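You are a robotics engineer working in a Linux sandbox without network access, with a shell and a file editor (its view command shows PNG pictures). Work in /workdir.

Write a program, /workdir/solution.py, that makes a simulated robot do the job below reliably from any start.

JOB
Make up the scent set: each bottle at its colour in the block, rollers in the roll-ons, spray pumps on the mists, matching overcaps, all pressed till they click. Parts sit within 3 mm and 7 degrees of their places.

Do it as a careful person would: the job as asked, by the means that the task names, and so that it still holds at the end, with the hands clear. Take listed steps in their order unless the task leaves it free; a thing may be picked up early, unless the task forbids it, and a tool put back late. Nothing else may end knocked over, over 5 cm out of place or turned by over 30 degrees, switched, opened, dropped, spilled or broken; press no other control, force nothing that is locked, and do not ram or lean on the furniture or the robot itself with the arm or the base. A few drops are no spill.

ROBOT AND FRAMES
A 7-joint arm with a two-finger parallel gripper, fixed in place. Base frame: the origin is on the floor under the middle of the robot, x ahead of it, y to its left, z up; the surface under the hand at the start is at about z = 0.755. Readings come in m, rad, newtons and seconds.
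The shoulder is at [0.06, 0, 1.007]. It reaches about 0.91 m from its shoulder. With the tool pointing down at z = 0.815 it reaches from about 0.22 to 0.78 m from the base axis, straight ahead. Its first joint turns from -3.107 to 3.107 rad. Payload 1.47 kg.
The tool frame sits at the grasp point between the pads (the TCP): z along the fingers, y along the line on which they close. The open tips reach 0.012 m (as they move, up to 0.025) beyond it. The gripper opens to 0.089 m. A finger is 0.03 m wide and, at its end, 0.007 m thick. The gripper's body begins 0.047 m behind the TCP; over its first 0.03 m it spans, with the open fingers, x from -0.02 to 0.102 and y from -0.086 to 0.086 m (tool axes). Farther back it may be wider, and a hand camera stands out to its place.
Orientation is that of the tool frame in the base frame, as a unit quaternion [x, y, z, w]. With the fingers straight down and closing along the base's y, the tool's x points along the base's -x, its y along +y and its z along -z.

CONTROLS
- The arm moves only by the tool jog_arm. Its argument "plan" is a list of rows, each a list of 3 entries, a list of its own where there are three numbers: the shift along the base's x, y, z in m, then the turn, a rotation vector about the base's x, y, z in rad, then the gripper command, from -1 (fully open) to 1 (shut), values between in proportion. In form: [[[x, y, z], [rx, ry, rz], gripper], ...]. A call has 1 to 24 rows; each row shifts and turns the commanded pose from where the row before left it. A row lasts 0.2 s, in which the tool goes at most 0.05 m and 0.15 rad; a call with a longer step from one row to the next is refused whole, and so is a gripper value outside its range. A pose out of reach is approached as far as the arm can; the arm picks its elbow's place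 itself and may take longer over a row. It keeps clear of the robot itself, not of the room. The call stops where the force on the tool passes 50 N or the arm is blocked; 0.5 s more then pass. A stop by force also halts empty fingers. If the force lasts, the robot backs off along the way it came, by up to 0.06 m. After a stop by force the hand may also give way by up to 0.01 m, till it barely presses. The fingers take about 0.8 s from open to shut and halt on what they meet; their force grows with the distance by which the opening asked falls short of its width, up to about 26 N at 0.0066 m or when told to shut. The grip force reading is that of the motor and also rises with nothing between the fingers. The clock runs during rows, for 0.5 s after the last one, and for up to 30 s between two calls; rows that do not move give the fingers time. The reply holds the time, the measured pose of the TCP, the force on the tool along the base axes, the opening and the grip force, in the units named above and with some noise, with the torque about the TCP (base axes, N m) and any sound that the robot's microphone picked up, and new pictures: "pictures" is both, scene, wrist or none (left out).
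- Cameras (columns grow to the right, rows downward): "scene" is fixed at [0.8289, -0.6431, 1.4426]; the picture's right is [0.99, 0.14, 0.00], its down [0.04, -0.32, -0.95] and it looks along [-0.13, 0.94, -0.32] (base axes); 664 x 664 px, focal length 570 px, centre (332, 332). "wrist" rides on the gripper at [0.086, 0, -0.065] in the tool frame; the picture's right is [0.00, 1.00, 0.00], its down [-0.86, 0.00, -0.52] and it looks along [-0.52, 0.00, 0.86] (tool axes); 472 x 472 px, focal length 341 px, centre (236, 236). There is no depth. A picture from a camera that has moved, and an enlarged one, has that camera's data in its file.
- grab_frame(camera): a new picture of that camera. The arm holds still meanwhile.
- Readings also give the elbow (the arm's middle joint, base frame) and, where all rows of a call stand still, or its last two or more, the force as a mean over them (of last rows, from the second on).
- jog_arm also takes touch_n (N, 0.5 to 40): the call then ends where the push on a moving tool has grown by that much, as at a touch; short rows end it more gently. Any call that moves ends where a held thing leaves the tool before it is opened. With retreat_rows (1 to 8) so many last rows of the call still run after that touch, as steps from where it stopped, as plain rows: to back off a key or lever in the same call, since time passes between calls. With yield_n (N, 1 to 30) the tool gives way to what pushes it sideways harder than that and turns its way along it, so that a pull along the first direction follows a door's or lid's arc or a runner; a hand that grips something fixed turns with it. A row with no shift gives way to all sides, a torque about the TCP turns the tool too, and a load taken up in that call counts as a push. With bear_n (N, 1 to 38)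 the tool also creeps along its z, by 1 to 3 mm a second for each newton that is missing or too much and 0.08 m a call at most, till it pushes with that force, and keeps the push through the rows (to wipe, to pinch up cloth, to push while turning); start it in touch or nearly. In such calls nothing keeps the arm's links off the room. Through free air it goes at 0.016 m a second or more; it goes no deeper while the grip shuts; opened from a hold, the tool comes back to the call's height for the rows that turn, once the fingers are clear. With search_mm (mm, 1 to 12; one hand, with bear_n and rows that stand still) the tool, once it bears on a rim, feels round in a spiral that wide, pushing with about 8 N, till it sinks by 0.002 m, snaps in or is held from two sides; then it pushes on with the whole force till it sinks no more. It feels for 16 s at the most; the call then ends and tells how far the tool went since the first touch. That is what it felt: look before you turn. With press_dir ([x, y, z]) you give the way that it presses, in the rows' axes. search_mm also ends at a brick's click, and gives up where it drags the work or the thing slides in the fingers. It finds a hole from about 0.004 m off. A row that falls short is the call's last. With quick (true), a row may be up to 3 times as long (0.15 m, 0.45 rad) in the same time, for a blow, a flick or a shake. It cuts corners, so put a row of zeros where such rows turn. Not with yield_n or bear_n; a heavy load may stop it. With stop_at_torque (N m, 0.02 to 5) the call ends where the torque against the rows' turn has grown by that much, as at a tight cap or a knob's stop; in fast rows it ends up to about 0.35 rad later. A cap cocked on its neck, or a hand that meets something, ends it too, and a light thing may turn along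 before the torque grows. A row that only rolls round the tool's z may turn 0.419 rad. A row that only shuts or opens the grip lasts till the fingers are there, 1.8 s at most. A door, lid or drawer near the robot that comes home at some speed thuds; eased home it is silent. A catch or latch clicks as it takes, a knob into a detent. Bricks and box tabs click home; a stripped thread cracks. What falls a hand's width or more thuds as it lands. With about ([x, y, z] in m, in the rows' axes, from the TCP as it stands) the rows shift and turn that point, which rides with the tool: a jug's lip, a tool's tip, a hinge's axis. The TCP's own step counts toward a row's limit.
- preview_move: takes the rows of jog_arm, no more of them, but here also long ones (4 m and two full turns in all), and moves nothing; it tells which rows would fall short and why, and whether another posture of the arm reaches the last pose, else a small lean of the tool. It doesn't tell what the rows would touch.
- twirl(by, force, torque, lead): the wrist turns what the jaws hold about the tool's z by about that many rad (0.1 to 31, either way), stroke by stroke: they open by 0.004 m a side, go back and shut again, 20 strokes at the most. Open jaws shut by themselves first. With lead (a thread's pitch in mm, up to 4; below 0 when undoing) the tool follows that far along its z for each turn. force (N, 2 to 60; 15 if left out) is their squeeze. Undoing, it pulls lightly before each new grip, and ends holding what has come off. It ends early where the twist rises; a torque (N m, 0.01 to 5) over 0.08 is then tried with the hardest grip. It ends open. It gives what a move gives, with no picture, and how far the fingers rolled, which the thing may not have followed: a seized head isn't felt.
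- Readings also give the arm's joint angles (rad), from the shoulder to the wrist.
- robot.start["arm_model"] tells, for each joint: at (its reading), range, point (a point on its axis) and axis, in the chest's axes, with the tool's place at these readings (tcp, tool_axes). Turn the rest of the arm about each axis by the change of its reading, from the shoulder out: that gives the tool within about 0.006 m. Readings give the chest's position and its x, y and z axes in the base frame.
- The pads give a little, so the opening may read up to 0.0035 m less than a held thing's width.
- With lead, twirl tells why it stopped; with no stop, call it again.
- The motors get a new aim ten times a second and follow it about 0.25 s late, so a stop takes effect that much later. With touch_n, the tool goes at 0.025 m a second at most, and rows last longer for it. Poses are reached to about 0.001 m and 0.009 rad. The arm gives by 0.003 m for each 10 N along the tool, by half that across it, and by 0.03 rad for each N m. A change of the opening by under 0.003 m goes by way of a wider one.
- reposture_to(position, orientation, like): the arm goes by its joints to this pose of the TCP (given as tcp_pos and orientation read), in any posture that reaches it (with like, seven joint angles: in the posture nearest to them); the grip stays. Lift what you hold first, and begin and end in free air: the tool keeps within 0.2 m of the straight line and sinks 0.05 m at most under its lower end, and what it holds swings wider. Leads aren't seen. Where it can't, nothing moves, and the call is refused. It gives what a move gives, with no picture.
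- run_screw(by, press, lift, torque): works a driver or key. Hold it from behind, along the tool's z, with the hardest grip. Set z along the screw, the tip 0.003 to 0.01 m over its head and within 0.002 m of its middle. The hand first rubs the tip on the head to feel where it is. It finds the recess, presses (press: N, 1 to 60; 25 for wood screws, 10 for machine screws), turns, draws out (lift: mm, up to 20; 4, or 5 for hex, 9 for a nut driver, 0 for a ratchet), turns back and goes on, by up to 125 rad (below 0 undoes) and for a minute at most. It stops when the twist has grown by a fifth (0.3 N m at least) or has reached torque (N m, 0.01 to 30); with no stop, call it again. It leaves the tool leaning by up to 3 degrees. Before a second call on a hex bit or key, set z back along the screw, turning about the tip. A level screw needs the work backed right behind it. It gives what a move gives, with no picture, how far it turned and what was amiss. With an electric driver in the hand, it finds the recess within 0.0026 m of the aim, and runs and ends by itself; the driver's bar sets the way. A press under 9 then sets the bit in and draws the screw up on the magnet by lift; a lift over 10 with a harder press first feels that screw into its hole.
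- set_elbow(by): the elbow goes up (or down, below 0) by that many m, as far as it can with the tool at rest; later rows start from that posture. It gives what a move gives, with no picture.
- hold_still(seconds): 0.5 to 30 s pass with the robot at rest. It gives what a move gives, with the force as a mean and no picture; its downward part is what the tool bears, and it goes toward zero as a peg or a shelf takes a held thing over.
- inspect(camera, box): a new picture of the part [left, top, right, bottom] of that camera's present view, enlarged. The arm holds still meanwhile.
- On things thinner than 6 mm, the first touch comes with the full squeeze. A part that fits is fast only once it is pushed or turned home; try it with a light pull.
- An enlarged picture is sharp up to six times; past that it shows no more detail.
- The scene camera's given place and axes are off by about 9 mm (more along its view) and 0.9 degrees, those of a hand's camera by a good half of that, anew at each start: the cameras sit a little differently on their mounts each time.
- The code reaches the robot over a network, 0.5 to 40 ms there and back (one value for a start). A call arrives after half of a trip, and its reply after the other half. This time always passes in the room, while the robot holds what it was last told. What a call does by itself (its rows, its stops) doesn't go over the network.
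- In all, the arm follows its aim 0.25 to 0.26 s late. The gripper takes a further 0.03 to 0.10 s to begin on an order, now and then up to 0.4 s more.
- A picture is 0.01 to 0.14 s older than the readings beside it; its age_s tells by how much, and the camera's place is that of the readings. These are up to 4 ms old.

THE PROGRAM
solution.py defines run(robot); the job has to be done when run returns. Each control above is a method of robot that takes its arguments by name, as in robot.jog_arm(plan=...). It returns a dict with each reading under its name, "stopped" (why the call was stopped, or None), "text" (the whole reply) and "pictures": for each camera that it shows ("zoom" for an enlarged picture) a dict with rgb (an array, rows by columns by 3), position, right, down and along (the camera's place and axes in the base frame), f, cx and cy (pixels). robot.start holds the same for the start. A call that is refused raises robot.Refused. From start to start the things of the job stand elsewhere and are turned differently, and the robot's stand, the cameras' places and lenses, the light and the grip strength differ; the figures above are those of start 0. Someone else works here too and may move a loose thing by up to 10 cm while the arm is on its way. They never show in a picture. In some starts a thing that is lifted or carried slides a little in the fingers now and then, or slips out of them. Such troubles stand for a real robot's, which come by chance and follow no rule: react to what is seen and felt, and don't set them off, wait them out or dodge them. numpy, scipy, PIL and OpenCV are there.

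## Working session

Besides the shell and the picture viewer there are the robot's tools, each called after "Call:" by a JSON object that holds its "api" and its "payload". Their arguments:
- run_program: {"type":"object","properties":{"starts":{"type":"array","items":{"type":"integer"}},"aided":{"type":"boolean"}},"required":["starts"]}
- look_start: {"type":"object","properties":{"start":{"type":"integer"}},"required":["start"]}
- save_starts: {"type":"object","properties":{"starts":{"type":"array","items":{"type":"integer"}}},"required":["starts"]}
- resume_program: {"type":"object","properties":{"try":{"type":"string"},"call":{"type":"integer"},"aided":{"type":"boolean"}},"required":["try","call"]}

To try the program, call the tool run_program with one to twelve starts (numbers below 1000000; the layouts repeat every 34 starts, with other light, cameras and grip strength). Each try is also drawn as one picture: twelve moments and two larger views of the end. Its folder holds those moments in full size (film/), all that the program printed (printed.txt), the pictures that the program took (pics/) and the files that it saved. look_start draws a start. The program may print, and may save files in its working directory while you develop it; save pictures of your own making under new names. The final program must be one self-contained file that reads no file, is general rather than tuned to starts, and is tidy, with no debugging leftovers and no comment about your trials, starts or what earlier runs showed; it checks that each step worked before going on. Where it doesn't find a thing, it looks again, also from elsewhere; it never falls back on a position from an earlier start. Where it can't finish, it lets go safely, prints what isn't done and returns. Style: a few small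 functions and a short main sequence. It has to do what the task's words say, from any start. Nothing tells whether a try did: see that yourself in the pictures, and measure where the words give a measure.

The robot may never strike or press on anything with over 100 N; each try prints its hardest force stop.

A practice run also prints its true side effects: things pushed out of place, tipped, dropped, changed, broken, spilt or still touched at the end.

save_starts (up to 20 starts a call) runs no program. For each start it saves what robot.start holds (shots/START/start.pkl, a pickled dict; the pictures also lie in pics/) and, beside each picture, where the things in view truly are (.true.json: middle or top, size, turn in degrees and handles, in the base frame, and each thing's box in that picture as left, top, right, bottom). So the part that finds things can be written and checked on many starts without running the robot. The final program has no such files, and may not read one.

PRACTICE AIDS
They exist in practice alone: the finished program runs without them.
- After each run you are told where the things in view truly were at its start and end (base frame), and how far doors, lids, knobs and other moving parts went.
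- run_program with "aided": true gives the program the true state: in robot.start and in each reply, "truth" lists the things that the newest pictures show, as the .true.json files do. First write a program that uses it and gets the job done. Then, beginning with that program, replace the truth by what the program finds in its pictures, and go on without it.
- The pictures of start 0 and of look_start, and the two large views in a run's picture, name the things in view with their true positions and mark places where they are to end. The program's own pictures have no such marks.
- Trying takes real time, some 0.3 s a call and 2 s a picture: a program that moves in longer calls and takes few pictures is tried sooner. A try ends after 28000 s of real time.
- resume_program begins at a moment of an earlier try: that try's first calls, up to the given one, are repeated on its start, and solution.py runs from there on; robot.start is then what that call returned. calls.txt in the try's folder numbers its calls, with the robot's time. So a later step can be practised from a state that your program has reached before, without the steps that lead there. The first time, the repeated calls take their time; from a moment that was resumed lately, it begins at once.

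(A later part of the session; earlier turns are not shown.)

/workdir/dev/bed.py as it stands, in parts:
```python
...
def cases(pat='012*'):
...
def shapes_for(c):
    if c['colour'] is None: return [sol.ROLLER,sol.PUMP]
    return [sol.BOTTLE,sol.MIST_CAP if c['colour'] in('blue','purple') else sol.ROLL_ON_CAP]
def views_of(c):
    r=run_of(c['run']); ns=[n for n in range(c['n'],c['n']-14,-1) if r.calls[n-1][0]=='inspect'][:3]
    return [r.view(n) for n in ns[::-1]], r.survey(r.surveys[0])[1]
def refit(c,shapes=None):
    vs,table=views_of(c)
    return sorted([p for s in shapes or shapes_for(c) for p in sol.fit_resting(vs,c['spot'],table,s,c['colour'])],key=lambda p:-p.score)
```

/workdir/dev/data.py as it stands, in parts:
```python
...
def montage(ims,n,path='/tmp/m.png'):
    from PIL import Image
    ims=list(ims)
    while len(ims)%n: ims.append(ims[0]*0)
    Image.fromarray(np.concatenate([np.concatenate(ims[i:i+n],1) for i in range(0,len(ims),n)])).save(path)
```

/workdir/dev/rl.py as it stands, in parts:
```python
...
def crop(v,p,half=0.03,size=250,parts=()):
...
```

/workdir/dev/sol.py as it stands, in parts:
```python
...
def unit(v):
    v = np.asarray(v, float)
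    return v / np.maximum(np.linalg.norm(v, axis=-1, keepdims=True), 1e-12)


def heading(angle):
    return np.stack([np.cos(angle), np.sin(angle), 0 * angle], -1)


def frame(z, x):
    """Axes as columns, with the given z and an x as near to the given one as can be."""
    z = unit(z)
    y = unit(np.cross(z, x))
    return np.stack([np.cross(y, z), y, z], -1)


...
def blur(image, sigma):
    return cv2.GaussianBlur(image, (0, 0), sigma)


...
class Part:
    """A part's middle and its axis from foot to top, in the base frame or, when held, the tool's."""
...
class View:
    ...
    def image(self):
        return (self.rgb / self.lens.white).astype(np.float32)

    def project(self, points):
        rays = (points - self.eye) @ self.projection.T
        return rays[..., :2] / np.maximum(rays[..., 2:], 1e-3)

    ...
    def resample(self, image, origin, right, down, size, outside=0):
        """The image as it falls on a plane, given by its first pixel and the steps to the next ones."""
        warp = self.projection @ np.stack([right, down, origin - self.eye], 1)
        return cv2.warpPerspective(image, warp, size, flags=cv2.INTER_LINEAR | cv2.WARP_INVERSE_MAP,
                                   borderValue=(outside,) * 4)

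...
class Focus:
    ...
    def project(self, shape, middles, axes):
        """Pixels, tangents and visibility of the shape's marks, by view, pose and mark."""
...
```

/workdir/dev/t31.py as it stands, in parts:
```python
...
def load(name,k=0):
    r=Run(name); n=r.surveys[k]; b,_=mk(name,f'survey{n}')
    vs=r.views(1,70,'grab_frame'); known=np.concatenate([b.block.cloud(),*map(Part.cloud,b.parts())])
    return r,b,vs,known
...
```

```bash
cd /workdir/dev; sed -n 830,1240p sol.py
```

```text
    """

    def __init__(self, hand):
        self.hand, self.block, self.loose, self.mishaps = hand, None, [], []
        self.jobs, self.done, self.tries = [], [], Counter()
        self.heights = self.bare = None
        self.known_table, self.stale = [], True

    def seat(self, shape, colour):
        """A part as it is to end."""
        middle = self.block.place(colour, HOLE_OFFSET) + (shape.seat + shape.length / 2 - BLOCK_TOP) * UP
        return Part(shape, None if shape in (ROLLER, PUMP) else colour, middle, UP)

    def parts(self):
        return self.loose + [self.seat(*job) for job in self.done]

    def next_jobs(self):
        """The jobs of the earliest step that can still be tried and whose host is in place."""
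        left = [job for job in self.jobs if job not in self.done]
        ready = [job for job in left if self.tries[job] < TRIES and job == next(j for j in left if j[1] == job[1])]
        return [job for job in ready if job[0].name == ready[0][0].name]

    def missing(self, colour):
        """The shapes of which more parts of a colour are needed than are known."""
        needed = Counter(job[0] for job in self.jobs if job not in self.done and self.seat(*job).colour == colour)
        return needed - Counter(part.shape for part in self.loose if part.colour == colour)

    def obstacles(self, place, without=None):
        parts = [part for part in self.parts() if without is None or apart(part.middle, without.middle) > 2 * MM]
        return Obstacles(raised(self.heights, self.hand.table, self.block, parts), self.hand.table, place)

    def sweep(self):
        """Pictures of the whole bench, from slightly different places each time."""
        hand, views, offset = self.hand, [], RNG.uniform(-4, 4)
        for radius, first, last, count, pitch in RINGS:
            for bearing in heading(np.radians(np.linspace(first, last, count) + offset)):
                eye = np.append((hand.arm.shoulder + radius * bearing)[:2], hand.table + 0.33)
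                views.append(hand.station(eye, bearing, pitch))
        return views

    def calibrate(self, views):
        """Finds the white balance, the block, the camera's mounting and, from the label, the jobs."""
        hand, level = self.hand, self.hand.table + BLOCK_TOP
        pixels = np.concatenate([view.rgb[::8, ::8].reshape(-1, 3) for view in views])
        order = np.argsort(pixels.mean(1))
        hand.lens.white = pixels[order[int(0.7 * len(order)):int(0.95 * len(order))]].mean(0)
        dark = np.median([view.rgb[..., 1] for view in views], 0) < 0.35 * hand.lens.white[1]
        hand.lens.fingers = cv2.dilate(dark.astype(np.uint8), disc(6)) > 0
        block = guess_block([patch for view in views for patch in patches(view, level)], level)
        for angle in (1.9, -1.9):
            bearing = turn(angle * UP) @ hand.arm.outward(block.origin)
            views = views + [hand.station(block.origin + 0.13 * bearing + 0.27 * UP, bearing, -0.45)]
        sightings = [patch for view in views for patch in patches(view, level)]
        if fit_block(block, sightings, hand.lens) > 0.6:
            raise Loss("the pictures of the block do not agree")
        mists = read_mists(block, {view for view, _, _ in sightings})
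        hand.table, self.block = block.origin[2] - BLOCK_TOP, block
        self.jobs = [(BOTTLE, colour) for colour in block.order]
        self.jobs += [(ROLLER, colour) for colour in block.order if colour not in mists]
        self.jobs += [(PUMP, colour) for colour in mists]
        self.jobs += [(MIST_CAP if colour in mists else ROLL_ON_CAP, colour) for colour in block.order]

    def locate_block(self):
        """Measures the block anew by its patches, and looks from higher up if they are not in view."""
        height = 0.27
        for _ in range(4):
            block, across = self.block, heading(self.block.yaw + np.pi / 2)
            side = np.copysign(1, across @ self.hand.arm.outward(block.origin))
            view = self.hand.station(block.point(0, -0.045) + height * UP, side * across, 0.16 * side - 0.28)
            sightings, fitted = list(patches(view, block.origin[2])), replace(block, origin=block.origin.copy())
            if len(sightings) < 3 or fit_block(fitted, sightings) > 1.2:
                height = 0.38
                continue
            self.block = fitted
            if height < 0.3 and apart(fitted.outline(), block.outline()).max() < 0.02:
                return
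            height = 0.27
        raise Loss("the block is not where it was")

    def inspect(self, spot, colour):
        """Looks closely at a spot, and notes and returns the part there if it is one that is missing."""
        views, fits = list(self.hand.look_round(spot)), []
        shapes = dict.fromkeys(job[0] for job in self.jobs if self.seat(*job).colour == colour)
        for _ in range(2):
            fits += [part for shape in shapes for part in fit_resting(views, spot, self.hand.table, shape, colour)]
            part = max(fits, key=lambda part: part.score)
            if not 0.52 < part.score < SURE_SCORE:
                break
            spot = part.middle
        known = any(np.linalg.norm(part.middle - other.middle) < 0.012 for other in self.parts())
        if part.score > LEAST_SCORE and part.shape in self.missing(colour) and not known:
            self.loose.append(part)
            return part

    def search(self, views, colour):
        """Drops the parts of a colour that the views no longer show, and finds those that are missing."""
        spots = likely_spots(views, self.hand.table, colour, self.block.cloud(-22, 8, 0))
        spots = [spot for spot in spots if 0.27 < apart(spot, self.hand.arm.shoulder) < 0.88]
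        def shown(part):
            return any(part.covers(spot, 0.01) for spot in spots)
        self.loose = [part for part in self.loose if part.colour != colour or shown(part)]
        stack = [self.seat(*job) for job in self.done if job[1] == colour]
        if stack and not shown(stack[0]) and not self.hand.sees(stack[-1], SEATED_SCORE):
            self.done = [job for job in self.done if job[1] != colour]
        for spot in spots[:12 if colour else 25]:
            if self.missing(colour) and not any(part.covers(spot, 0.006) for part in self.parts()):
                self.inspect(spot, colour)

    def survey(self):
        """Looks over the whole bench, measures the parts that are still needed and maps the rest."""
        views = self.sweep()
        if self.block:
            self.refind_block(views)
        else:
            self.calibrate(views)
        for colour in [*COLOURS, None]:
            self.search(views, colour)
        known = np.concatenate([self.block.cloud(), *map(Part.cloud, self.parts())])
        self.heights = cv2.fillConvexPoly(height_map(views, self.hand.table, known), cells(self.block.outline(6 * MM)), 0)
        self.bare, self.stale = bare_table(views, self.hand.table, known), False
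        self.known_table += [*self.block.outline(0.04), *(part.middle for part in self.loose)]

    def refind_block(self, views):
        sightings = [patch for view in views for patch in patches(view, self.block.origin[2])]
        if len(sightings) > 10:
            fit_block(self.block, sightings)
        self.locate_block()

    def free_spot(self):
        """A place on the bare table, between things known to be on it, with room all round."""
        free = (raised(self.heights, self.hand.table, self.block, self.parts()) < 2 * MM) & self.bare
        room = cv2.distanceTransform(free.astype(np.uint8), cv2.DIST_L2, 5) * CELL
        amid = cv2.fillConvexPoly(np.zeros(free.shape, np.uint8), cv2.convexHull(cells(np.array(self.known_table))), 1) > 0
        spots = places(amid, self.hand.table)
        merit = np.minimum(room[amid], 0.06) - 0.15 * abs(apart(spots, self.hand.arm.shoulder) - 0.47)
        return spots[merit.argmax()]


# ---------------------------------------------------------------- choosing grasps

def side_grips(shape, angle):
    """Grips across a shape whose axis leans by an angle in the plane of the pads.

    Each is a row of the part's middle and axis in the tool frame, its width, the length of the
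    line on which the pads touch it, and whether they stay clear of its host when it is seated.
    """
    x, z = np.meshgrid(*[np.arange(-64, 65) * MM] * 2)
    axis = np.array([np.sin(angle), 0, -np.cos(angle)])
    height, across = shape.length / 2 + x * axis[0] + z * axis[2], z * axis[0] - x * axis[2]
    over_table = height + shape.seat
    host = np.where(over_table < BLOCK_TOP + 3 * MM, 1, BOTTLE.radius(over_table - HOLE_FLOOR) * (shape is not BOTTLE))
    width, host_width = (cv2.dilate(np.sqrt(np.maximum(radius ** 2 - across ** 2, 0)), np.ones((41, 33)))
                         for radius in (shape.radius(height), host))
    middles = np.dstack([-x, 0 * x, PAD_MIDDLE - z])
    usable = middles[..., 2] - shape.depth(axis) > -12 * MM
    usable[1::2, ::2] = usable[::2, 1::2] = False
    for low, high, radius in zip(shape.heights, shape.heights[1:], shape.radii):
        if high - low > 5 * MM and abs(shape.radius(high - MM) - radius) < 0.1 * MM:
            line = ramp(abs(across), MM, 0) * ((low < height) & (height < high))
            touch = [cv2.boxFilter(line, -1, size, normalize=False) * MM for size in ((29, 39), (25, 33), (17, 27))]
            fits = usable & (width < radius + 0.2 * MM) & (touch[int(radius < 3 * MM)] > 4 * MM)
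            seatable = (host_width < radius - 0.5 * MM) & (radius == shape.radii.max()) & (abs(angle) < 1.06)
            yield from np.c_[middles[fits], np.tile([*axis, 2 * radius], (fits.sum(), 1)),
                             np.mean(touch, 0)[fits], seatable[fits]]


@cache
def grips(shape):
    """The columns of all grips of a shape. Short parts can also be held by their ends."""
    rows = [row for angle in np.radians(np.arange(-150, 151, 7.5)) for row in side_grips(shape, angle)]
    if shape.length < 40 * MM:
        rows += [(x * MM, 0, z * MM, 0, 1, 0, shape.length, 4 * MM, 0) for x, z in product(range(-12, 13, 3), range(14, 23))]
    rows = np.array(rows)
    return rows[:, :3], rows[:, 3:6], rows[:, 6], rows[:, 7], rows[:, 8] > 0


def grip_costs(shape, detour):
    """How poor each grip is. detour is the cost of having to lay the part down and grip it anew."""
    middles, axes, widths, touches, seatable = grips(shape)
    slant = np.arccos(-axes[:, 2])
    costs = 1.5 * ramp(touches, 13 * MM, 2 * MM) + 5 * np.linalg.norm(middles - 0.01 * UP, axis=1)
    costs += 0.6 * ramp(widths, 2 * shape.radii.max(), 0)
    return costs + np.where(seatable, 0.65 * slant ** 2, detour + 0.7 * np.sin(2 * slant) ** 2)


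def turn_costs(bench, part, axes):
    """How poor each way to turn the tool at a part is: far from upright, out of reach or tried in vain."""
    leans = np.arccos(np.clip(-axes[..., 2, 2], -1, 1))
    costs, allowed = np.where(leans < 1.06, 0.65 * leans ** 2, np.inf), leans < 1.06
    costs[allowed] += reach_cost(bench.hand, part.middle - 0.015 * axes[allowed][:, :, 2], axes[allowed])
    for place, tried in bench.mishaps:
        costs += 1.5 * ramp(abs((axes * tried).sum(-2)).min(-1), 0.8, 1) * part.covers(place, 0.02)
    return costs


def clash(obstacles, positions, axes, widths):
    """The cost of the hand's nearness to obstacles at each pose, with the fingers round such widths."""
    points = hand_points(0) + np.multiply.outer(widths + 2 * PLAY, hand_points(1) - hand_points(0))
    return obstacles.cost(positions[:, None] + points @ axes.swapaxes(1, 2))


def reach_cost(hand, positions, axes, held=None):
    """Endless where a pose or the hover over it is out of reach, else slight for a rolled wrist."""
    hovers = lifted(positions, axes, hand.table + HOVER, held)
    joints, within = hand.arm.solve(np.r_[positions, hovers], np.r_[axes, axes])
    return np.where(within.reshape(2, -1).all(0), 0.03 * abs(joints[:len(axes), 6]), np.inf)


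def placings(hand, held, width, middle, upright, obstacles):
    """Costs, positions and axes that bring a held part to a place, standing or lying, at each heading."""
    base = frame(UP, X) @ frame(held.axis, Y).T if upright else frame(X, UP) @ frame(held.axis, -UP).T
    axes = turn(np.outer(SPINS, UP)) @ base
    positions = middle - axes @ held.middle
    return reach_cost(hand, positions, axes, held) + clash(obstacles, positions, axes, width), positions, axes


def shortlist(bench, part, detour, obstacles):
    """The cheapest grip for each turn of the tool, as (cost, number of the grip, tool axes), best first."""
    middles, held_axes, widths, _, seatable = grips(part.shape)
    held_axes, kinds = np.unique(held_axes, axis=0, return_inverse=True)
    rolls = frame(part.axis, np.cross(part.axis, UP + 1e-3 * X)) @ turn(np.outer(SPINS, UP))
    axes = rolls @ frame(held_axes, Y + 1e-6 * X).swapaxes(1, 2)[:, None]
    costs = (grip_costs(part.shape, detour)[:, None] + turn_costs(bench, part, axes)[kinds]).ravel()
    order, found = np.argsort(costs)[:np.isfinite(costs).sum()], {}
    for batch in (order[first:first + 2000] for first in range(0, len(order), 2000)):
        if found and costs[batch[0]] > min(found.values())[0] + 0.3:
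            break
        rows, spins = np.divmod(batch, len(SPINS))
        poses = axes[kinds[rows], spins]
        positions = part.middle - np.einsum("nij,nj->ni", poses, middles[rows])
        clear = (positions[:, 2:] + poses[:, 2] @ PAD_TIPS.T).min(1) > bench.hand.table + MM
        totals = costs[batch][clear] + clash(obstacles, positions[clear], poses[clear], widths[rows[clear]])
        for total, row, spin in zip(totals, rows[clear], spins[clear]):
            key = kinds[row], spin, seatable[row]
            found[key] = min(found.get(key, (np.inf,)), (total, row, spin))
    return [(total, row, axes[kinds[row], spin]) for total, row, spin in sorted(found.values())]


@dataclass
class Grasp:
    cost: float
    position: np.ndarray = None
    axes: np.ndarray = None
    width: float = 0.0
    seatable: bool = False


def choose_grasp(bench, part, seat, detour):
    """The grasp that is best at the part, on the way in and, if it can go straight there, at its seat."""
    middles, held_axes, widths, _, seatable = grips(part.shape)
    at_part, at_seat, best = bench.obstacles(part.middle, part), bench.obstacles(seat.middle, seat), Grasp(np.inf)
    for cost, row, axes in shortlist(bench, part, detour, at_part)[:40]:
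        if cost < best.cost:
            held, position = replace(part, middle=middles[row], axis=held_axes[row]), part.middle - axes @ middles[row]
            cost += reach_cost(bench.hand, position[None], axes[None], held)[0]
            cost += 0.5 * clash(at_part, (position + 0.02 * way_in(axes))[None], axes[None], widths[row])[0]
            if seatable[row]:
                cost += placings(bench.hand, held, widths[row], seat.middle, True, at_seat)[0].min()
            if cost < best.cost:
                best = Grasp(cost, position, axes, widths[row], seatable[row])
    if best.position is None:
        raise Setback(f"no grasp of a {part.shape.name} is in reach")
    return best


# ---------------------------------------------------------------- the job

def measure_again(bench, part):
    """Replaces a part by what a close look at its place shows."""
    if part in bench.loose:
        bench.loose.remove(part)
    again = bench.inspect(part.middle, part.colour)
    if not again or again.shape is not part.shape:
        raise Loss(f"a {part.shape.name} is no longer where it was")
    return again


def pick(bench, part, grasp):
    """Checks that the part is still there, grips it and draws it clear."""
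    hand, approach = bench.hand, grasp.position + 0.025 * way_in(grasp.axes)
    hand.go_over(approach, grasp.axes)
    if fit_in_place([hand.close_up(part.middle, 0.05)], part) < 0.7 * part.score:
        again = measure_again(bench, part)
        if np.linalg.norm(again.middle - part.middle) > 1.5 * MM or again.axis @ part.axis < 0.99:
            raise (Loss if apart(again.middle, part.middle) > 0.02 else Setback)(f"a {part.shape.name} has moved")
        part = again
        hand.go_over(approach, grasp.axes)
    hand.grip(grasp.width + 2 * PLAY)
    level = abs(grasp.axes[2, 1]) < 0.05
    arrived = (level or hand.feel(approach, grasp.axes) < 3 * MM) and hand.feel(grasp.position, grasp.axes) < 3 * MM
    held = part.seen_from(hand.position, hand.axes)
    if not arrived or abs(hand.grip(0) - grasp.width + 0.5 * MM) > 2 * MM:
        bench.mishaps.append((part.middle, grasp.axes))
        hand.let_go(grasp.width)
        measure_again(bench, part)
        raise Setback("the fingers did not close on the part" if arrived else "the fingers met something on the way")
    bench.loose.remove(part)
    hand.take(held)


def lay_down(bench):
    """Puts the held part on a free spot, turned so that it is easy to grip again, and measures it there."""
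    hand = bench.hand
    hand.rise()
    hand.check_hold()
    held = hand.held
    upright = held.axis[2] < -0.8 and held.shape is not PUMP
    for _ in range(3):
        spot = bench.free_spot()
        middle, obstacles = spot + held.shape.depth(UP if upright else X) * UP, bench.obstacles(spot)
        costs, positions, axes = placings(hand, held, hand.held_width, middle, upright, obstacles)
        if not upright:
            slanted = (replace(held, middle=0.035 * UP, axis=unit([side, 0, -1])) for side in (-1, 1))
            costs += np.min([placings(hand, next_hold, 0.025, middle, False, obstacles)[0] for next_hold in slanted], 0)
        hand.go_over(positions[costs.argmin()], axes[costs.argmin()])
        if hand.feel(positions[costs.argmin()] - 0.012 * UP) > 4 * MM:
            part = hand.carried()
            hand.let_go(hand.held_width)
            measure_again(bench, part)
            return
        bench.bare &= cv2.circle(np.ones_like(bench.bare, np.uint8), cells(spot), 25, 0, -1) > 0
    raise Setback("no place to lay the part down was found")


def insert(bench, job):
    """Lowers the held part into its host and presses it home. Returns how far it stays above its seat."""
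    hand, shape = bench.hand, job[0]
    bench.locate_block()
    seat, depth = bench.seat(*job), shape.entry - shape.seat
    costs, positions, axes = placings(hand, hand.held, hand.held_width, seat.middle, True, bench.obstacles(seat.middle, seat))
    hand.go_over(positions[costs.argmin()], axes[costs.argmin()])
    hand.check_hold()
    axes = Rotation.align_vectors(UP, hand.carried().axis)[0].as_matrix() @ hand.axes
    position, hand.clicked = seat.middle - axes @ hand.held.middle, False
    def short():
        return hand.position[2] - position[2]
    if hand.feel(position + (depth + 5 * MM) * UP, axes) < 3 * MM:
        hand.feel(position - 4 * MM * UP, axes)
    if 3 * MM < short() < depth + 4 * MM and not hand.clicked:
        hand.press(8 if shape is BOTTLE else 18, search_mm=4)
    for force in () if shape is BOTTLE else (18, 30):
        if -3 * MM < short() < 5 * MM and not hand.clicked:
            hand.press(force)
    return short()


def fit_part(bench, job):
    """Seats the held part and lets go of it, checking by depth, click and a look that it is home."""
    hand, shape = bench.hand, job[0]
    for _ in range(3):
        short = insert(bench, job)
        if hand.clicked or -3 * MM < short < 4 * MM:
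            part, clicked = hand.carried(), hand.clicked
            hand.let_go(hand.held_width)
            if (clicked or shape is BOTTLE) and hand.sees(bench.seat(*job), SEATED_SCORE):
                bench.done.append(job)
                return
            bench.loose.append(replace(part, score=LEAST_SCORE))
            raise Setback(f"a {shape.name} did not go home")
    raise Setback(f"a {shape.name} did not go in")


def do_one(bench, jobs):
    """Does one of the jobs, with the part that has been tried least and lies highest."""
    pairs = [(part, job) for part, job in product(bench.loose, jobs) if part.shape is job[0] and part.colour in (None, job[1])]
    if not pairs:
        bench.tries.update(jobs * 3)
        raise Loss(f"no {jobs[0][0].name} was found")
    def trouble(pair):
        return sum(pair[0].covers(place, 0.02) for place, _ in bench.mishaps), -pair[0].middle[2], bench.tries[pair[1]]
    part, job = min(pairs, key=trouble)
    bench.tries[job] += 1
    grasp = choose_grasp(bench, part, bench.seat(*job), 1.5 + 1.5 * bench.tries[job])
    pick(bench, part, grasp)
    if grasp.seatable:
        fit_part(bench, job)


def report(bench):
    if not bench.jobs:
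        print("Not done: the block was not found.")
    for shape, colour in bench.jobs:
        if (shape, colour) not in bench.done:
            print(f"Not done: the {shape.name} at the {colour} place.")


def run(robot):
    hand = Hand(robot)
    bench = Bench(hand)
    for _ in range(70):
        try:
            if hand.held:
                lay_down(bench)
            elif hand.state["clock"] > TIME_LIMIT or bench.jobs and not bench.next_jobs():
                break
            elif bench.stale:
                hand.clear()
                bench.survey()
            else:
                do_one(bench, bench.next_jobs())
        except Setback as setback:
            print(f"Setback: {setback}.")
            bench.stale |= isinstance(setback, Loss)
    hand.clear()
    report(bench)
```

```bash
cd /workdir/dev; cat wrap.py; echo ------; cat rl.py; echo ------; cat bed.py; echo -----; cat t40.py; echo ----; cat lg.py; ls ../runs | tail -15
```

```text
"""dev wrapper: logs calls and fits"""
import sys,time,pickle,traceback,os,shutil,numpy as np
sys.path.insert(0,'/workdir/dev')
import sol
from sol import *
np.set_printoptions(precision=1,suppress=True,linewidth=200)
CALLS=[]; ST={'truth':{}, 'clock':0}
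LOG=None; T0=time.time(); SIM_LIMIT=1500; REAL_LIMIT=3000
class Guard(BaseException): pass
def log(*a):
    print(f'[{len(CALLS)} {ST["clock"]:.0f}s]',*a,file=LOG,flush=True)
def slim(r):
    r=dict(r)
    if r.get('pictures'): r['pictures']={k:{a:b for a,b in p.items() if a!='rgb'} for k,p in r['pictures'].items()}
    return r
class Proxy:
    def __init__(s,robot):
        s._r=robot; s.start=robot.start; s.Refused=robot.Refused
    def __getattr__(s,name):
        f=getattr(s._r,name)
        def call(**kw):
            if ST['clock']>SIM_LIMIT or time.time()-T0>REAL_LIMIT or os.path.exists('/workdir/STOP'): raise Guard()
            try: r=f(**kw)
            except s.Refused as e:
                CALLS.append((name,kw,{'refused':str(e)})); log('REFUSED',name,str(e)[:150]); raise
            CALLS.append((name,kw,slim(r))); ST['clock']=r.get('clock',ST['clock'])
            if r.get('truth'): ST['truth']=r['truth']
            if r.get('heard') or (r.get('stopped') and name!='inspect'):
                log('  ',name,{k:v for k,v in kw.items() if k in('touch_n','bear_n')},'heard',r.get('heard'),'|',(r.get('stopped') or '')[14:60].replace('the force on the tool changed by as much as','touch'),'| F',np.array(r['ft_force']),'z %.1f'%(r['tcp_pos'][2]*1e3))
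            return r
        return call
def near(p):
    t=ST['truth']
    if not t: return ''
    o=min(t,key=lambda o:np.linalg.norm(np.array(o['centre'])-p)); d=(p-np.array(o['centre']))*1e3
    return f"~{o['name']} d{d} tilt {o['tilt']}" if np.linalg.norm(d)<40 else '~none'
def desc(p): return f"{p.shape.name[:6]} {p.colour} {p.middle*1e3} ax {np.degrees(np.arccos(np.clip(p.axis[2],-1,1))):.0f} sc {p.score:.2f}"
def patch(owner,name,after):
    f=getattr(owner,name)
    def g(*a,**k):
        t=time.process_time(); r=f(*a,**k)
        if name=='fit_resting': r=list(r)
        after(r,time.process_time()-t,*a); return r
    setattr(owner,name,g)
def setup():
    fr=sol.fit_resting; FITS=[]
    def fit(*a):
        r=list(fr(*a)); FITS.extend(r); return r
    sol.fit_resting=fit
    def ins(r,t,b,spot,c):
        p=max(FITS,key=lambda p:p.score); log('fit' if r else 'rej',spot*1e3,'->',desc(p),len(FITS),near(p.middle)); FITS.clear()
    patch(sol.Bench,'inspect',ins)
    patch(sol,'fit_in_place',lambda r,t,v,p:log(' inplace%d %.2f'%(len(v),r),desc(p),near(p.middle)))
    patch(sol,'fit_held',lambda r,t,v,p,c:log(' held' if r is p else ' SLID',desc(r),'shift',(r.middle-p.middle)*1e3,'ang %.1f'%np.degrees(np.linalg.norm(r.axis-p.axis)),near(r.middle)))
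    def g(r,t,b,p,*a):
        h=p.seen_from(r.position,r.axes); ax=r.axes.clip(-1,1)
        log('GRASP',desc(p),'cost %.2f'%r.cost,'direct' if r.seatable else 'RESTAGE','w',round(r.width*1e3),'tilt %.0f'%np.degrees(np.arccos(-ax[2,2])),'roll %.0f'%np.degrees(np.arcsin(ax[2,1])),'a %.0f'%np.degrees(np.arctan2(h.axis[0],-h.axis[2])),h.middle*1e3,'t %.1f'%t)
        if r.cost>3: pickle.dump((b.block,b.hand.table,b.heights,b.bare,b.loose,b.done,p,r),open(f'plan{len(CALLS)}.pkl','wb'))
    patch(sol,'choose_grasp',g)
    def sv(r,t,b):
        log('SURVEY cpu %.0f'%t,'table %.1f'%(b.hand.table*1e3),len(b.loose),'loose; missing',[(c,s.name) for c in [*COLOURS,None] for s in b.missing(c)])
        pickle.dump((b.block,b.hand.table,b.heights,b.bare,b.loose,b.done,b.hand.lens),open(f'survey{len(CALLS)}.pkl','wb'))
    patch(sol.Bench,'survey',sv)
    patch(sol.Bench,'locate_block',lambda r,t,b:log(' block',b.block.origin*1e3,'%.2f'%np.degrees(b.block.yaw)))
    patch(sol,'insert',lambda r,t,b,job:log(' INSERT',job[0].name,job[1],'short %.1f'%(r*1e3),b.hand.clicked))
    patch(sol,'pick',lambda r,t,b,*a:log(' picked w %.1f'%(b.hand.held_width*1e3)))
    patch(sol,'lay_down',lambda r,t,b,*a:log(' LAID DOWN'))
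    init=Setback.__init__
    def sb(self,m): init(self,m); log('SETBACK',m)
    Setback.__init__=sb
def run(robot):
    global LOG
    LOG=open('log.txt','w'); setup(); shutil.copy('/workdir/dev/sol.py','sol_used.py')
    pickle.dump(slim(robot.start),open('start.pkl','wb'))
    try: sol.run(Proxy(robot))
    except Guard: print('GUARD stop'); log('GUARD')
    except Exception: traceback.print_exc(file=sys.stdout); traceback.print_exc(file=LOG)
    finally:
        log('END cpu %.0f real %.0f'%(time.process_time(),time.time()-T0)); pickle.dump(CALLS,open('calls.pkl','wb'))
------
"""run loader"""
import pickle,glob,os,numpy as np
from PIL import Image
from sol import *
from data import montage
np.set_printoptions(precision=1,suppress=True,linewidth=200)
class Run:
    def __init__(s,name):
        s.d=f'/workdir/runs/{name}'; s.calls=pickle.load(open(s.d+'/calls.pkl','rb')); s.start=pickle.load(open(s.d+'/start.pkl','rb'))
        s.surveys=sorted(int(f.split('survey')[-1][:-4]) for f in glob.glob(s.d+'/survey*.pkl'))
        fs=sorted([f for f in glob.glob(s.d+'/pics/*.png') if '/000_' not in f],key=lambda f:int(os.path.basename(f).split('_')[0]))
        s.files=dict(zip([i+1 for i,c in enumerate(s.calls) if c[2].get('pictures')],fs))
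        if s.surveys:
            s.lens=s.survey(s.surveys[0])[-1]; s.old=hasattr(s.lens,'shift')
            if s.old: s.lens.eye=s.lens.shift
    def survey(s,n): return pickle.load(open(f'{s.d}/survey{n}.pkl','rb'))
    def state(s,n):
        return next(c[2] for c in s.calls[:n][::-1] if 'tcp_pos' in c[2])
    def pose(s,n):
        t=s.state(n); return np.array(t['tcp_pos']),Rotation.from_quat(t['orientation']).as_matrix()
    def view(s,n):
        (k,p),=s.calls[n-1][2]['pictures'].items()
        return View({**p,'rgb':np.array(Image.open(s.files[n]).convert('RGB'))},np.array(p['position']) if s.old else s.pose(n)[0],s.pose(n)[1],s.lens)
    def views(s,a,b,name=None): return [s.view(n) for n in range(a,b+1) if s.calls[n-1][0] in ((name,) if name else ('inspect','grab_frame'))]
    def truth(s,n): return next(c[2]['truth'] for c in s.calls[:n][::-1] if c[2].get('truth'))
def show(v,parts=(),size=400,cols=((255,0,0),(0,255,0),(0,128,255))):
    im=(v.image()*200).clip(0,255).astype(np.uint8); k=size/len(im); im=cv2.resize(im,(size,size),interpolation=cv2.INTER_AREA)
    for p,c in zip(parts,cols):
        side=unit(np.cross(p.axis,v.eye-p.middle))
        for sg in (1,-1):
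            pts=p.middle+np.outer(p.shape.heights-p.shape.length/2,p.axis)+sg*np.outer(p.shape.radii,side)
            cv2.polylines(im,[(((v.project(pts)+.5)*k-.5)*16).astype(np.int32)],False,c,1,cv2.LINE_AA,4)
    return im
def crop(v,p,half=0.03,size=250,parts=()):
    p=np.array(p)*1e-3
    ax=frame(p-v.eye,v.tool_axes[:,1]); px=2*half/size; right,down=ax.T[:2]*px
    im=(v.resample(v.image(),p-(right+down)*size/2,right,down,(size,size))*200).clip(0,255).astype(np.uint8)
    for q,c in zip(parts,((255,0,0),(0,255,0))):
        side=unit(np.cross(q.axis,v.eye-q.middle))
        for sg in (1,-1):
            pts=q.middle+np.outer(q.shape.heights-q.shape.length/2,q.axis)+sg*np.outer(q.shape.radii,side)
            r=(pts-v.eye)@ax; uv=r[:,:2]/r[:,2:]*np.linalg.norm(p-v.eye)/px+size/2
            cv2.polylines(im,[(uv*16).astype(np.int32)],False,c,1,cv2.LINE_AA,4)
    return im
------
"""test bed of inspections"""
from rl import *
import re,sol
RUNS={}
def run_of(n):
    if n not in RUNS: RUNS[n]=Run(n)
    return RUNS[n]
def cases(pat='012*'):
    out=[]
    for d in sorted(glob.glob('/workdir/runs/'+pat)):
        name=os.path.basename(d)
        for l in open(d+'/log.txt'):
            m=re.match(r'\[(\d+) \d+s\] (fit|rej) \[(.*?)\] -> (\w+)\s+(\w+) \[(.*?)\] ax (\d+) sc ([\d.]+) \d+ ?(~.*)?',l)
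            if m:
                t=re.search(r'~(.*) d\[(.*?)\] tilt (\d+)',m[9] or ''); d3=np.array(t[2].split(),float) if t else None
                true=bool(t) and np.linalg.norm(d3)<8 and any(k in t[1] for k in ('scent bottle','roller','pump','overcap'))
                out.append(dict(run=name,n=int(m[1]),ok=m[2]=='fit',spot=np.array(m[3].split(),float)*1e-3,shape=m[4],colour=None if m[5]=='None' else m[5],mid=np.array(m[6].split(),float)*1e-3,ax=int(m[7]),sc=float(m[8]),true=true,name=t[1] if t else '',tm=(np.array(m[6].split(),float)-d3)*1e-3 if t else None,tilt=int(t[3]) if t else None))
    return out
def shapes_for(c):
    if c['colour'] is None: return [sol.ROLLER,sol.PUMP]
    return [sol.BOTTLE,sol.MIST_CAP if c['colour'] in('blue','purple') else sol.ROLL_ON_CAP]
def views_of(c):
    r=run_of(c['run']); ns=[n for n in range(c['n'],c['n']-14,-1) if r.calls[n-1][0]=='inspect'][:3]
    return [r.view(n) for n in ns[::-1]], r.survey(r.surveys[0])[1]
def refit(c,shapes=None):
    vs,table=views_of(c)
    return sorted([p for s in shapes or shapes_for(c) for p in sol.fit_resting(vs,c['spot'],table,s,c['colour'])],key=lambda p:-p.score)
-----
from bed import *
from multiprocessing import Pool
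C=[c for c in cases() if c['true'] and c['ok'] and (c['shape']=='overca' and (c['tilt']>45 or c['sc']<0.7) or c['colour'] is None and c['sc']<0.72 or c['shape']=='bottle' and c['sc']<0.68) or not c['true'] and c['sc']>0.505]
def job(c):
    P=refit(c); p=P[0]; vs,table=views_of(c)
    f=Focus(vs,p.middle,0.04,0.25*MM,p.colour,1.0); flip=climb(lambda m,a:f.score(p.shape,m,a),p.middle[None],-p.axis[None],np.geomspace(.6,.1,9)*MM,.012,1,30)[2][0]
    return c,p.shape.name,p.score,flip,p.middle,p.axis
if __name__=='__main__':
    with Pool(2) as P: R=P.map(job,C)
    for k in ('overca','roller','spray','bottle'):
        print(k,' '.join('%s/%d:%.2f>%.2f(%s%s)'%(c['run'][-2:],c['n'],c['sc'],s,'%.2f,%d/%d'%(s-fl,np.degrees(np.arccos(a[2])),c['tilt']) if k=='overca' else '','' if np.linalg.norm(m-c['tm'])<.003 else ' ERR') for c,n,s,fl,m,a in R if c['true'] and c['shape']==k))
    print('false',sorted([(round(float(s),2),n[:3]) for c,n,s,fl,m,a in R if not c['true']])[::-1][:8])
    ims=[]
    for c,n,s,fl,m,a in R:
        if c['shape']=='overca' and 45<c['tilt']<135 and c['true']:
            v=max(views_of(c)[0],key=lambda v:abs(unit(v.eye-m)@a)); im=crop(v,m*1e3,0.028,150); cv2.putText(im,'open' if (v.eye-m)@a<0 else 'closed',(2,14),0,.5,(255,0,0)); ims.append(im)
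    montage(ims,8)
----
"""lg.py run_start [from to]: compact log; without a range only the abnormal cycles"""
import sys,re
def short(l):
    l=l.rstrip().replace('the force on the tool changed by as much a','T').replace('jog_arm ','').replace(' heard None','').replace('shift [0. 0. 0.] ang 0.0 ','').replace(' scent','').replace(' None','').replace(' ball plug','').replace("'touch_n': ",'t').replace("'bear_n': ",'b').replace('the fingers ','').replace('reposture_to it found no way there; nothing moved','').replace('it sank and bears again, or is held from t','sank')
    l=re.sub(r' +',' ',l); l=re.sub(r'\[(\d+) \d+s\]',r'\1',l); return l.replace('[ ','[')
L=[short(l) for l in open(f'/workdir/runs/{sys.argv[1]}/log.txt')]
num=lambda l:int(l.split()[0]) if l.split()[0].isdigit() else 0
if len(sys.argv)>3:
    for l in L:
        if int(sys.argv[2])<=num(l)<=int(sys.argv[3]): print(l)
else:
    cyc=[[]]
    for l in L:
        if ' GRASP' in l: cyc.append([])
        cyc[-1].append(l)
    for c in cyc:
        if any(k in l for l in c for k in ('SETBACK','REFUSED','Traceback')):
            for l in c:
                if not re.match(r'\d+ (block|picked|rej|inplace1 0\.[6-9])',l) and 'SETBACK a move was' not in l and not (c is cyc[0] and ' fit ' in l): print(l)
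010_start8
011_start1
011_start27
012_start34
012_start35
012_start37
012_start38
012_start39
012_start40
012_start42
012_start46
012_start48
012_start50
012_start60
012_start61
```

```bash
cd /workdir/dev; cat > t41.py <<'E'
from bed import *
from multiprocessing import Pool
C=[c for c in cases('01[012]*') if c['true'] and c['ok'] and c['shape']=='overca' and c['tilt']>45 and 'overcap' in c['name']]+[c for c in cases() if c['true'] and c['ok'] and c['shape']=='overca' and c['tilt']<45][::4]
def job(c):
    try:
        p=refit(c,shapes_for(c)[1:])[0]
    except Exception as e: return c,None,None
    return c,p.middle,p.axis
if __name__=='__main__':
    with Pool(2) as P: R=P.map(job,C)
    pickle.dump(R,open('/tmp/caps.pkl','wb')); print(len(R))
E
time OMP_NUM_THREADS=1 python t41.py
cat > t42.py <<'E'
from bed import *
R=pickle.load(open('/tmp/caps.pkl','rb'))
def samp(v,pts):
    px=v.project(pts).astype(np.float32)
    return cv2.remap(v.image().max(2),px[None,:,0].copy(),px[None,:,1].copy(),cv2.INTER_LINEAR,borderValue=np.nan)[0]
ims=[]
for c,m,a in R:
    if m is None: continue
    sh=shapes_for(c)[1]; vs,_=views_of(c); out=[]
    for v in vs:
        for sg in (-1,1):
            end=m+sg*a*sh.length/2; cos=unit(v.eye-end)@a*sg
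            if cos>0.15:
                ring=heading(np.arange(24)*np.pi/12)@frame(a,[.3,.5,.1]).T
                d=np.nanmedian(samp(v,end+np.r_[ring*.002,ring*.004,ring*.006]))
                r=np.nanmedian(samp(v,end+ring*.0112))
                side=unit((v.eye-m)-a*((v.eye-m)@a))
                b=np.nanmedian(samp(v,m+side*.0124+np.outer(np.linspace(-.012,.012,9),a)))
                out.append('%s c%.2f d/r %.2f d/b %.2f'%('foot' if sg<0 else 'top ',cos,d/r,d/b))
    print(c['run'][1:],c['n'],c['colour'][:3],c['tilt'],'%.0f'%np.degrees(np.arccos(a[2])),' | '.join(out))
E
OMP_NUM_THREADS=1 python t42.py 2>&1 | grep -v Warn
```

```text
Traceback (most recent call last):
  File "/workdir/dev/t42.py", line 2, in <module>
    R=pickle.load(open('/tmp/caps.pkl','rb'))
                  ~~~~^^^^^^^^^^^^^^^^^^^^^^
FileNotFoundError: [Errno 2] No such file or directory: '/tmp/caps.pkl'Traceback (most recent call last):
  File "/workdir/dev/t41.py", line 3, in <module>
    C=[c for c in cases('01[012]*') if c['true'] and c['ok'] and c['shape']=='overca' and c['tilt']>45 and 'overcap' in c['name']]+[c for c in cases() if c['true'] and c['ok'] and c['shape']=='overca' and c['tilt']<45][::4]
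                  ~~~~~^^^^^^^^^^^^
  File "/workdir/dev/bed.py", line 12, in cases
    for l in open(d+'/log.txt'):
             ~~~~^^^^^^^^^^^^^^
FileNotFoundError: [Errno 2] No such file or directory: '/workdir/runs/010_start0/log.txt'

real	0m1.137s
user	0m1.012s
sys	0m0.116s
```

```bash
cd /workdir/dev; sed -i "s/cases('01\[012\]\*')/cases('01[12]*')/" t41.py; time OMP_NUM_THREADS=1 python t41.py; OMP_NUM_THREADS=1 python t42.py 2>&1 | grep -v Warn
```

```text
28
12_start37 92 blu 90 89 top  c0.40 d/r 1.02 d/b 0.68
12_start38 92 blu 90 89 top  c0.37 d/r 0.25 d/b 0.09 | foot c0.28 d/r 1.08 d/b 0.74
12_start38 868 blu 90 89 top  c0.38 d/r 0.92 d/b 0.72
12_start40 104 yel 90 90 top  c0.32 d/r 0.92 d/b 0.52
12_start40 576 yel 180 180 foot c0.87 d/r 0.28 d/b 0.48 | foot c0.88 d/r 0.34 d/b 0.56 | foot c0.88 d/r 0.40 d/b 0.37
12_start40 625 yel 180 180 foot c0.88 d/r 0.54 d/b 0.49 | foot c0.88 d/r 0.42 d/b 0.68 | foot c0.88 d/r 0.36 d/b 0.61
12_start40 674 yel 180 180 foot c0.88 d/r 0.27 d/b 0.46 | foot c0.88 d/r 0.34 d/b 0.60 | foot c0.88 d/r 0.41 d/b 0.39
12_start40 723 yel 180 180 foot c0.88 d/r 0.36 d/b 0.60 | foot c0.88 d/r 0.43 d/b 0.69 | foot c0.88 d/r 0.41 d/b 0.38
12_start40 817 yel 180 180 foot c0.88 d/r 0.27 d/b 0.46 | foot c0.88 d/r 0.32 d/b 0.48 | foot c0.88 d/r 0.41 d/b 0.39
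12_start42 80 pin 90 89 top  c0.38 d/r 1.00 d/b 0.69
12_start42 512 pin 90 89 top  c0.36 d/r 1.01 d/b 0.98 | top  c0.15 d/r 1.06 d/b 0.92 | foot c0.36 d/r 0.51 d/b 0.32
12_start48 116 pur 90 91 top  c0.40 d/r 0.91 d/b 0.71
12_start48 590 pur 89 91 top  c0.39 d/r 0.99 d/b 1.07 | foot c0.42 d/r 0.52 d/b 0.27
12_start60 80 pin 90 92 top  c0.38 d/r 1.16 d/b 0.71
12_start34 80 pin 0 0 top  c0.85 d/r 1.03 d/b 2.18 | top  c0.84 d/r 1.04 d/b 1.61 | top  c0.84 d/r 0.81 d/b 1.05
12_start34 128 gre 0 0 top  c0.85 d/r 1.08 d/b 2.23 | top  c0.84 d/r 1.06 d/b 1.73 | top  c0.84 d/r 1.08 d/b 1.33
12_start35 116 pur 0 0 top  c0.85 d/r 1.09 d/b 2.75 | top  c0.85 d/r 1.09 d/b 1.55 | top  c0.85 d/r 1.04 d/b 1.49
12_start37 116 pur 0 0 top  c0.87 d/r 1.07 d/b 1.79 | top  c0.86 d/r 1.09 d/b 1.38 | top  c0.86 d/r 1.09 d/b 1.49
12_start38 116 pur 0 0 top  c0.87 d/r 1.10 d/b 1.79 | top  c0.94 d/r 1.10 d/b 1.48 | top  c0.88 d/r 0.98 d/b 0.99
12_start39 110 yel 0 0 top  c0.85 d/r 0.85 d/b 1.07 | top  c0.93 d/r 1.07 d/b 1.58 | top  c0.86 d/r 1.04 d/b 1.93
12_start40 80 pin 0 0 top  c0.87 d/r 1.04 d/b 1.98 | top  c0.93 d/r 1.02 d/b 1.48 | top  c0.87 d/r 0.84 d/b 0.97
12_start42 92 blu 0 0 top  c0.86 d/r 1.04 d/b 1.80 | top  c0.86 d/r 1.06 d/b 1.50 | top  c0.87 d/r 1.03 d/b 0.97
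12_start46 80 pin 0 0 top  c0.86 d/r 1.06 d/b 2.41 | top  c0.86 d/r 1.04 d/b 1.60 | top  c0.87 d/r 0.91 d/b 0.94
12_start46 128 gre 0 0 top  c0.87 d/r 1.06 d/b 1.70 | top  c0.87 d/r 1.08 d/b 1.70 | top  c0.87 d/r 0.91 d/b 1.00
12_start48 128 gre 0 0 top  c0.85 d/r 1.04 d/b 2.32 | top  c0.86 d/r 1.04 d/b 1.39 | top  c0.86 d/r 0.99 d/b 1.21
12_start50 116 pur 0 0 top  c0.86 d/r 1.05 d/b 2.50 | top  c0.85 d/r 1.09 d/b 1.46 | top  c0.86 d/r 0.93 d/b 1.07
12_start60 164 yel 0 0 top  c0.86 d/r 1.01 d/b 2.13 | top  c0.85 d/r 1.04 d/b 1.51 | top  c0.86 d/r 0.92 d/b 1.04
12_start61 98 blu 0 0 top  c0.86 d/r 1.04 d/b 1.32 | top  c0.85 d/r 1.06 d/b 1.79 | top  c0.85 d/r 1.12 d/b 2.56
real	0m13.597s
user	0m22.315s
sys	0m0.668s
```

```bash
cd /workdir/dev; cat > t43.py <<'E'
from bed import *
R=pickle.load(open('/tmp/caps.pkl','rb'))
ims=[]
for c,m,a in R:
    if c['tilt']>45 and c['tilt']<135 and c['run'][-2:] in('40','38','60'):
        sh=shapes_for(c)[1]; vs,_=views_of(c)
        for v in vs: ims.append(crop(v,m*1e3,0.028,260,[Part(sh,None,m,a)])); cv2.putText(ims[-1],'%s %d %.2f'%(c['run'][-2:],c['n'],unit(v.eye-m)@a),(2,14),0,.5,(255,0,0))
montage(ims,6)
E
OMP_NUM_THREADS=1 python t43.py
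```

```text
(no output)
```

View /tmp/m.png

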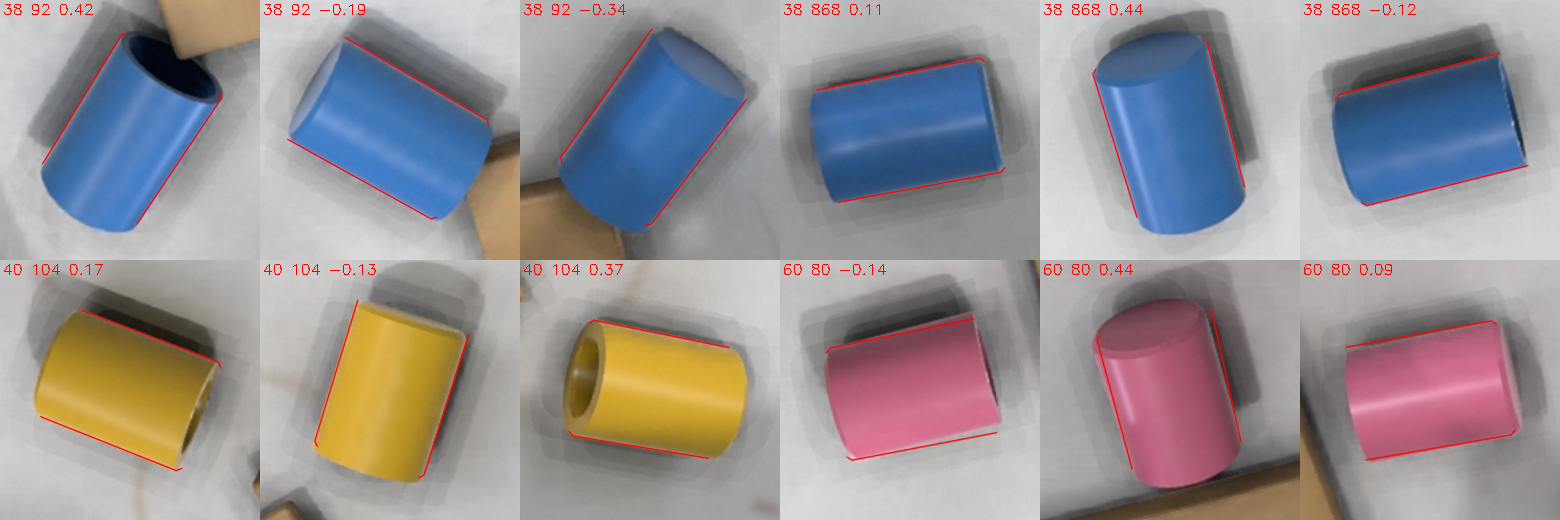

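```bash
cd /workdir/dev; cat > t42.py <<'E'
from bed import *
R=pickle.load(open('/tmp/caps.pkl','rb'))
def samp(v,pts):
    px=v.project(pts).astype(np.float32)
    return cv2.remap(blur(v.image().max(2),1.5),px[None,:,0].copy(),px[None,:,1].copy(),cv2.INTER_LINEAR,borderValue=np.nan)[0]
ims=[]
for c,m,a in R:
    if m is None: continue
    sh=shapes_for(c)[1]; vs,_=views_of(c); out=[]
    for v in vs:
        for sg in (-1,1):
            end=m+sg*a*sh.length/2; cos=unit(v.eye-end)@a*sg
            if cos>0.15:
                ac=unit(np.cross(a,v.eye-end))
                d=samp(v,end+np.outer(np.linspace(-.0115,.0115,24),ac)); e=samp(v,end+np.outer(np.linspace(-.0105,.0105,24),ac))
                out.append('%s c%.2f %.2f %.2f'%('foot' if sg<0 else 'top ',cos,np.percentile(d,20)/np.percentile(d,90),np.percentile(e,20)/np.percentile(e,90)))
    print(c['run'][1:],c['n'],c['colour'][:3],c['tilt'],'%.0f'%np.degrees(np.arccos(a[2])),' | '.join(out))
E
OMP_NUM_THREADS=1 python t42.py 2>&1 | grep -v Warn
```

```text
12_start37 92 blu 90 89 top  c0.40 0.97 0.97
12_start38 92 blu 90 89 top  c0.37 0.22 0.30 | foot c0.28 0.92 0.93
12_start38 868 blu 90 89 top  c0.38 0.96 0.96
12_start40 104 yel 90 90 top  c0.32 0.82 0.81
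12_start40 576 yel 180 180 foot c0.87 0.26 0.26 | foot c0.88 0.31 0.31 | foot c0.88 0.39 0.39
12_start40 625 yel 180 180 foot c0.88 0.53 0.54 | foot c0.88 0.41 0.41 | foot c0.88 0.36 0.36
12_start40 674 yel 180 180 foot c0.88 0.27 0.27 | foot c0.88 0.32 0.31 | foot c0.88 0.40 0.40
12_start40 723 yel 180 180 foot c0.88 0.36 0.36 | foot c0.88 0.42 0.42 | foot c0.88 0.39 0.40
12_start40 817 yel 180 180 foot c0.88 0.26 0.26 | foot c0.88 0.31 0.31 | foot c0.88 0.38 0.38
12_start42 80 pin 90 89 top  c0.38 0.92 0.93
12_start42 512 pin 90 89 top  c0.36 0.98 0.98 | top  c0.15 0.87 0.89 | foot c0.36 0.50 0.52
12_start48 116 pur 90 91 top  c0.40 0.91 0.91
12_start48 590 pur 89 91 top  c0.39 0.95 0.95 | foot c0.42 0.52 0.62
12_start60 80 pin 90 92 top  c0.38 0.94 0.94
12_start34 80 pin 0 0 top  c0.85 0.99 0.99 | top  c0.84 0.98 0.98 | top  c0.84 0.82 0.82
12_start34 128 gre 0 0 top  c0.85 0.99 0.99 | top  c0.84 0.99 0.99 | top  c0.84 0.77 0.78
12_start35 116 pur 0 0 top  c0.85 0.97 0.97 | top  c0.85 0.98 0.99 | top  c0.85 0.99 0.99
12_start37 116 pur 0 0 top  c0.87 0.97 0.98 | top  c0.86 0.99 0.99 | top  c0.86 0.89 0.90
12_start38 116 pur 0 0 top  c0.87 0.98 0.99 | top  c0.94 0.96 0.96 | top  c0.88 0.89 0.91
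12_start39 110 yel 0 0 top  c0.85 0.80 0.80 | top  c0.93 0.97 0.97 | top  c0.86 1.00 1.00
12_start40 80 pin 0 0 top  c0.87 0.99 0.99 | top  c0.93 0.98 0.98 | top  c0.87 0.85 0.86
12_start42 92 blu 0 0 top  c0.86 0.99 0.99 | top  c0.86 0.98 0.98 | top  c0.87 0.81 0.81
12_start46 80 pin 0 0 top  c0.86 0.98 0.99 | top  c0.86 0.97 0.97 | top  c0.87 0.85 0.84
12_start46 128 gre 0 0 top  c0.87 0.97 0.98 | top  c0.87 0.98 0.98 | top  c0.87 0.82 0.82
12_start48 128 gre 0 0 top  c0.85 0.99 0.99 | top  c0.86 0.99 0.99 | top  c0.86 0.82 0.83
12_start50 116 pur 0 0 top  c0.86 1.00 1.00 | top  c0.85 0.96 0.97 | top  c0.86 0.93 0.96
12_start60 164 yel 0 0 top  c0.86 0.99 0.99 | top  c0.85 0.99 0.99 | top  c0.86 0.83 0.82
12_start61 98 blu 0 0 top  c0.86 0.99 0.99 | top  c0.85 0.98 0.98 | top  c0.85 0.96 0.96
```

```bash
cd /workdir/dev; cat > t42.py <<'E'
from bed import *
R=pickle.load(open('/tmp/caps.pkl','rb'))
ims=[]
for c,m,a in R:
    if m is None: continue
    sh=shapes_for(c)[1]; vs,_=views_of(c); out=[]
    for v in vs:
        for sg in (-1,1):
            end=m+sg*a*sh.length/2; cos=unit(v.eye-end)@a*sg
            if cos>0.15:
                ax=frame(a,v.eye-end); dn,ac=ax.T[:2]*MM
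                f=np.log(v.resample(blur(v.image().max(2),1.5),end-11*ac-5*dn,ac,dn,(23,11))+.02)
                g=np.log(v.resample(blur(v.image().max(2),1.5),end-11*ac-3*dn,ac,dn,(23,7))+.02)
                out.append('%s c%.2f %.2f %.3f %.3f'%('foot' if sg<0 else 'top ',cos,f.std(),abs(np.diff(g,axis=1)).mean(),abs(np.diff(g[:,::2],2,axis=1)).mean()))
    print(c['run'][1:],c['n'],c['colour'][:3],c['tilt'],'%.0f'%np.degrees(np.arccos(a[2])),' | '.join(out))
E
OMP_NUM_THREADS=1 python t42.py 2>&1 | grep -v Warn | head -20
```

```text
12_start37 92 blu 90 89 top  c0.40 0.07 0.009 0.019
12_start38 92 blu 90 89 top  c0.37 0.54 0.149 0.173 | foot c0.28 0.07 0.011 0.020
12_start38 868 blu 90 89 top  c0.38 0.09 0.011 0.023
12_start40 104 yel 90 90 top  c0.32 0.11 0.041 0.131
12_start40 576 yel 180 180 foot c0.87 0.52 0.126 0.331 | foot c0.88 0.46 0.107 0.271 | foot c0.88 0.37 0.090 0.256
12_start40 625 yel 180 180 foot c0.88 0.27 0.065 0.163 | foot c0.88 0.38 0.086 0.224 | foot c0.88 0.42 0.099 0.269
12_start40 674 yel 180 180 foot c0.88 0.52 0.123 0.333 | foot c0.88 0.45 0.106 0.273 | foot c0.88 0.36 0.089 0.236
12_start40 723 yel 180 180 foot c0.88 0.42 0.100 0.234 | foot c0.88 0.37 0.084 0.223 | foot c0.88 0.36 0.091 0.222
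12_start40 817 yel 180 180 foot c0.88 0.52 0.125 0.326 | foot c0.88 0.46 0.109 0.257 | foot c0.88 0.37 0.090 0.238
12_start42 80 pin 90 89 top  c0.38 0.08 0.012 0.025
12_start42 512 pin 90 89 top  c0.36 0.06 0.007 0.015 | top  c0.15 0.08 0.015 0.023 | foot c0.36 0.31 0.075 0.145
12_start48 116 pur 90 91 top  c0.40 0.09 0.022 0.047
12_start48 590 pur 89 91 top  c0.39 0.06 0.008 0.012 | foot c0.42 0.29 0.067 0.084
12_start60 80 pin 90 92 top  c0.38 0.10 0.021 0.043
12_start34 80 pin 0 0 top  c0.85 0.03 0.007 0.016 | top  c0.84 0.03 0.007 0.012 | top  c0.84 0.09 0.021 0.033
12_start34 128 gre 0 0 top  c0.85 0.03 0.009 0.018 | top  c0.84 0.03 0.009 0.018 | top  c0.84 0.11 0.016 0.020
12_start35 116 pur 0 0 top  c0.85 0.05 0.012 0.025 | top  c0.85 0.04 0.010 0.021 | top  c0.85 0.03 0.006 0.012
12_start37 116 pur 0 0 top  c0.87 0.05 0.009 0.018 | top  c0.86 0.04 0.010 0.021 | top  c0.86 0.08 0.014 0.018
12_start38 116 pur 0 0 top  c0.87 0.03 0.009 0.019 | top  c0.94 0.05 0.013 0.029 | top  c0.88 0.05 0.009 0.017
12_start39 110 yel 0 0 top  c0.85 0.09 0.014 0.025 | top  c0.93 0.05 0.009 0.017 | top  c0.86 0.04 0.006 0.012
```

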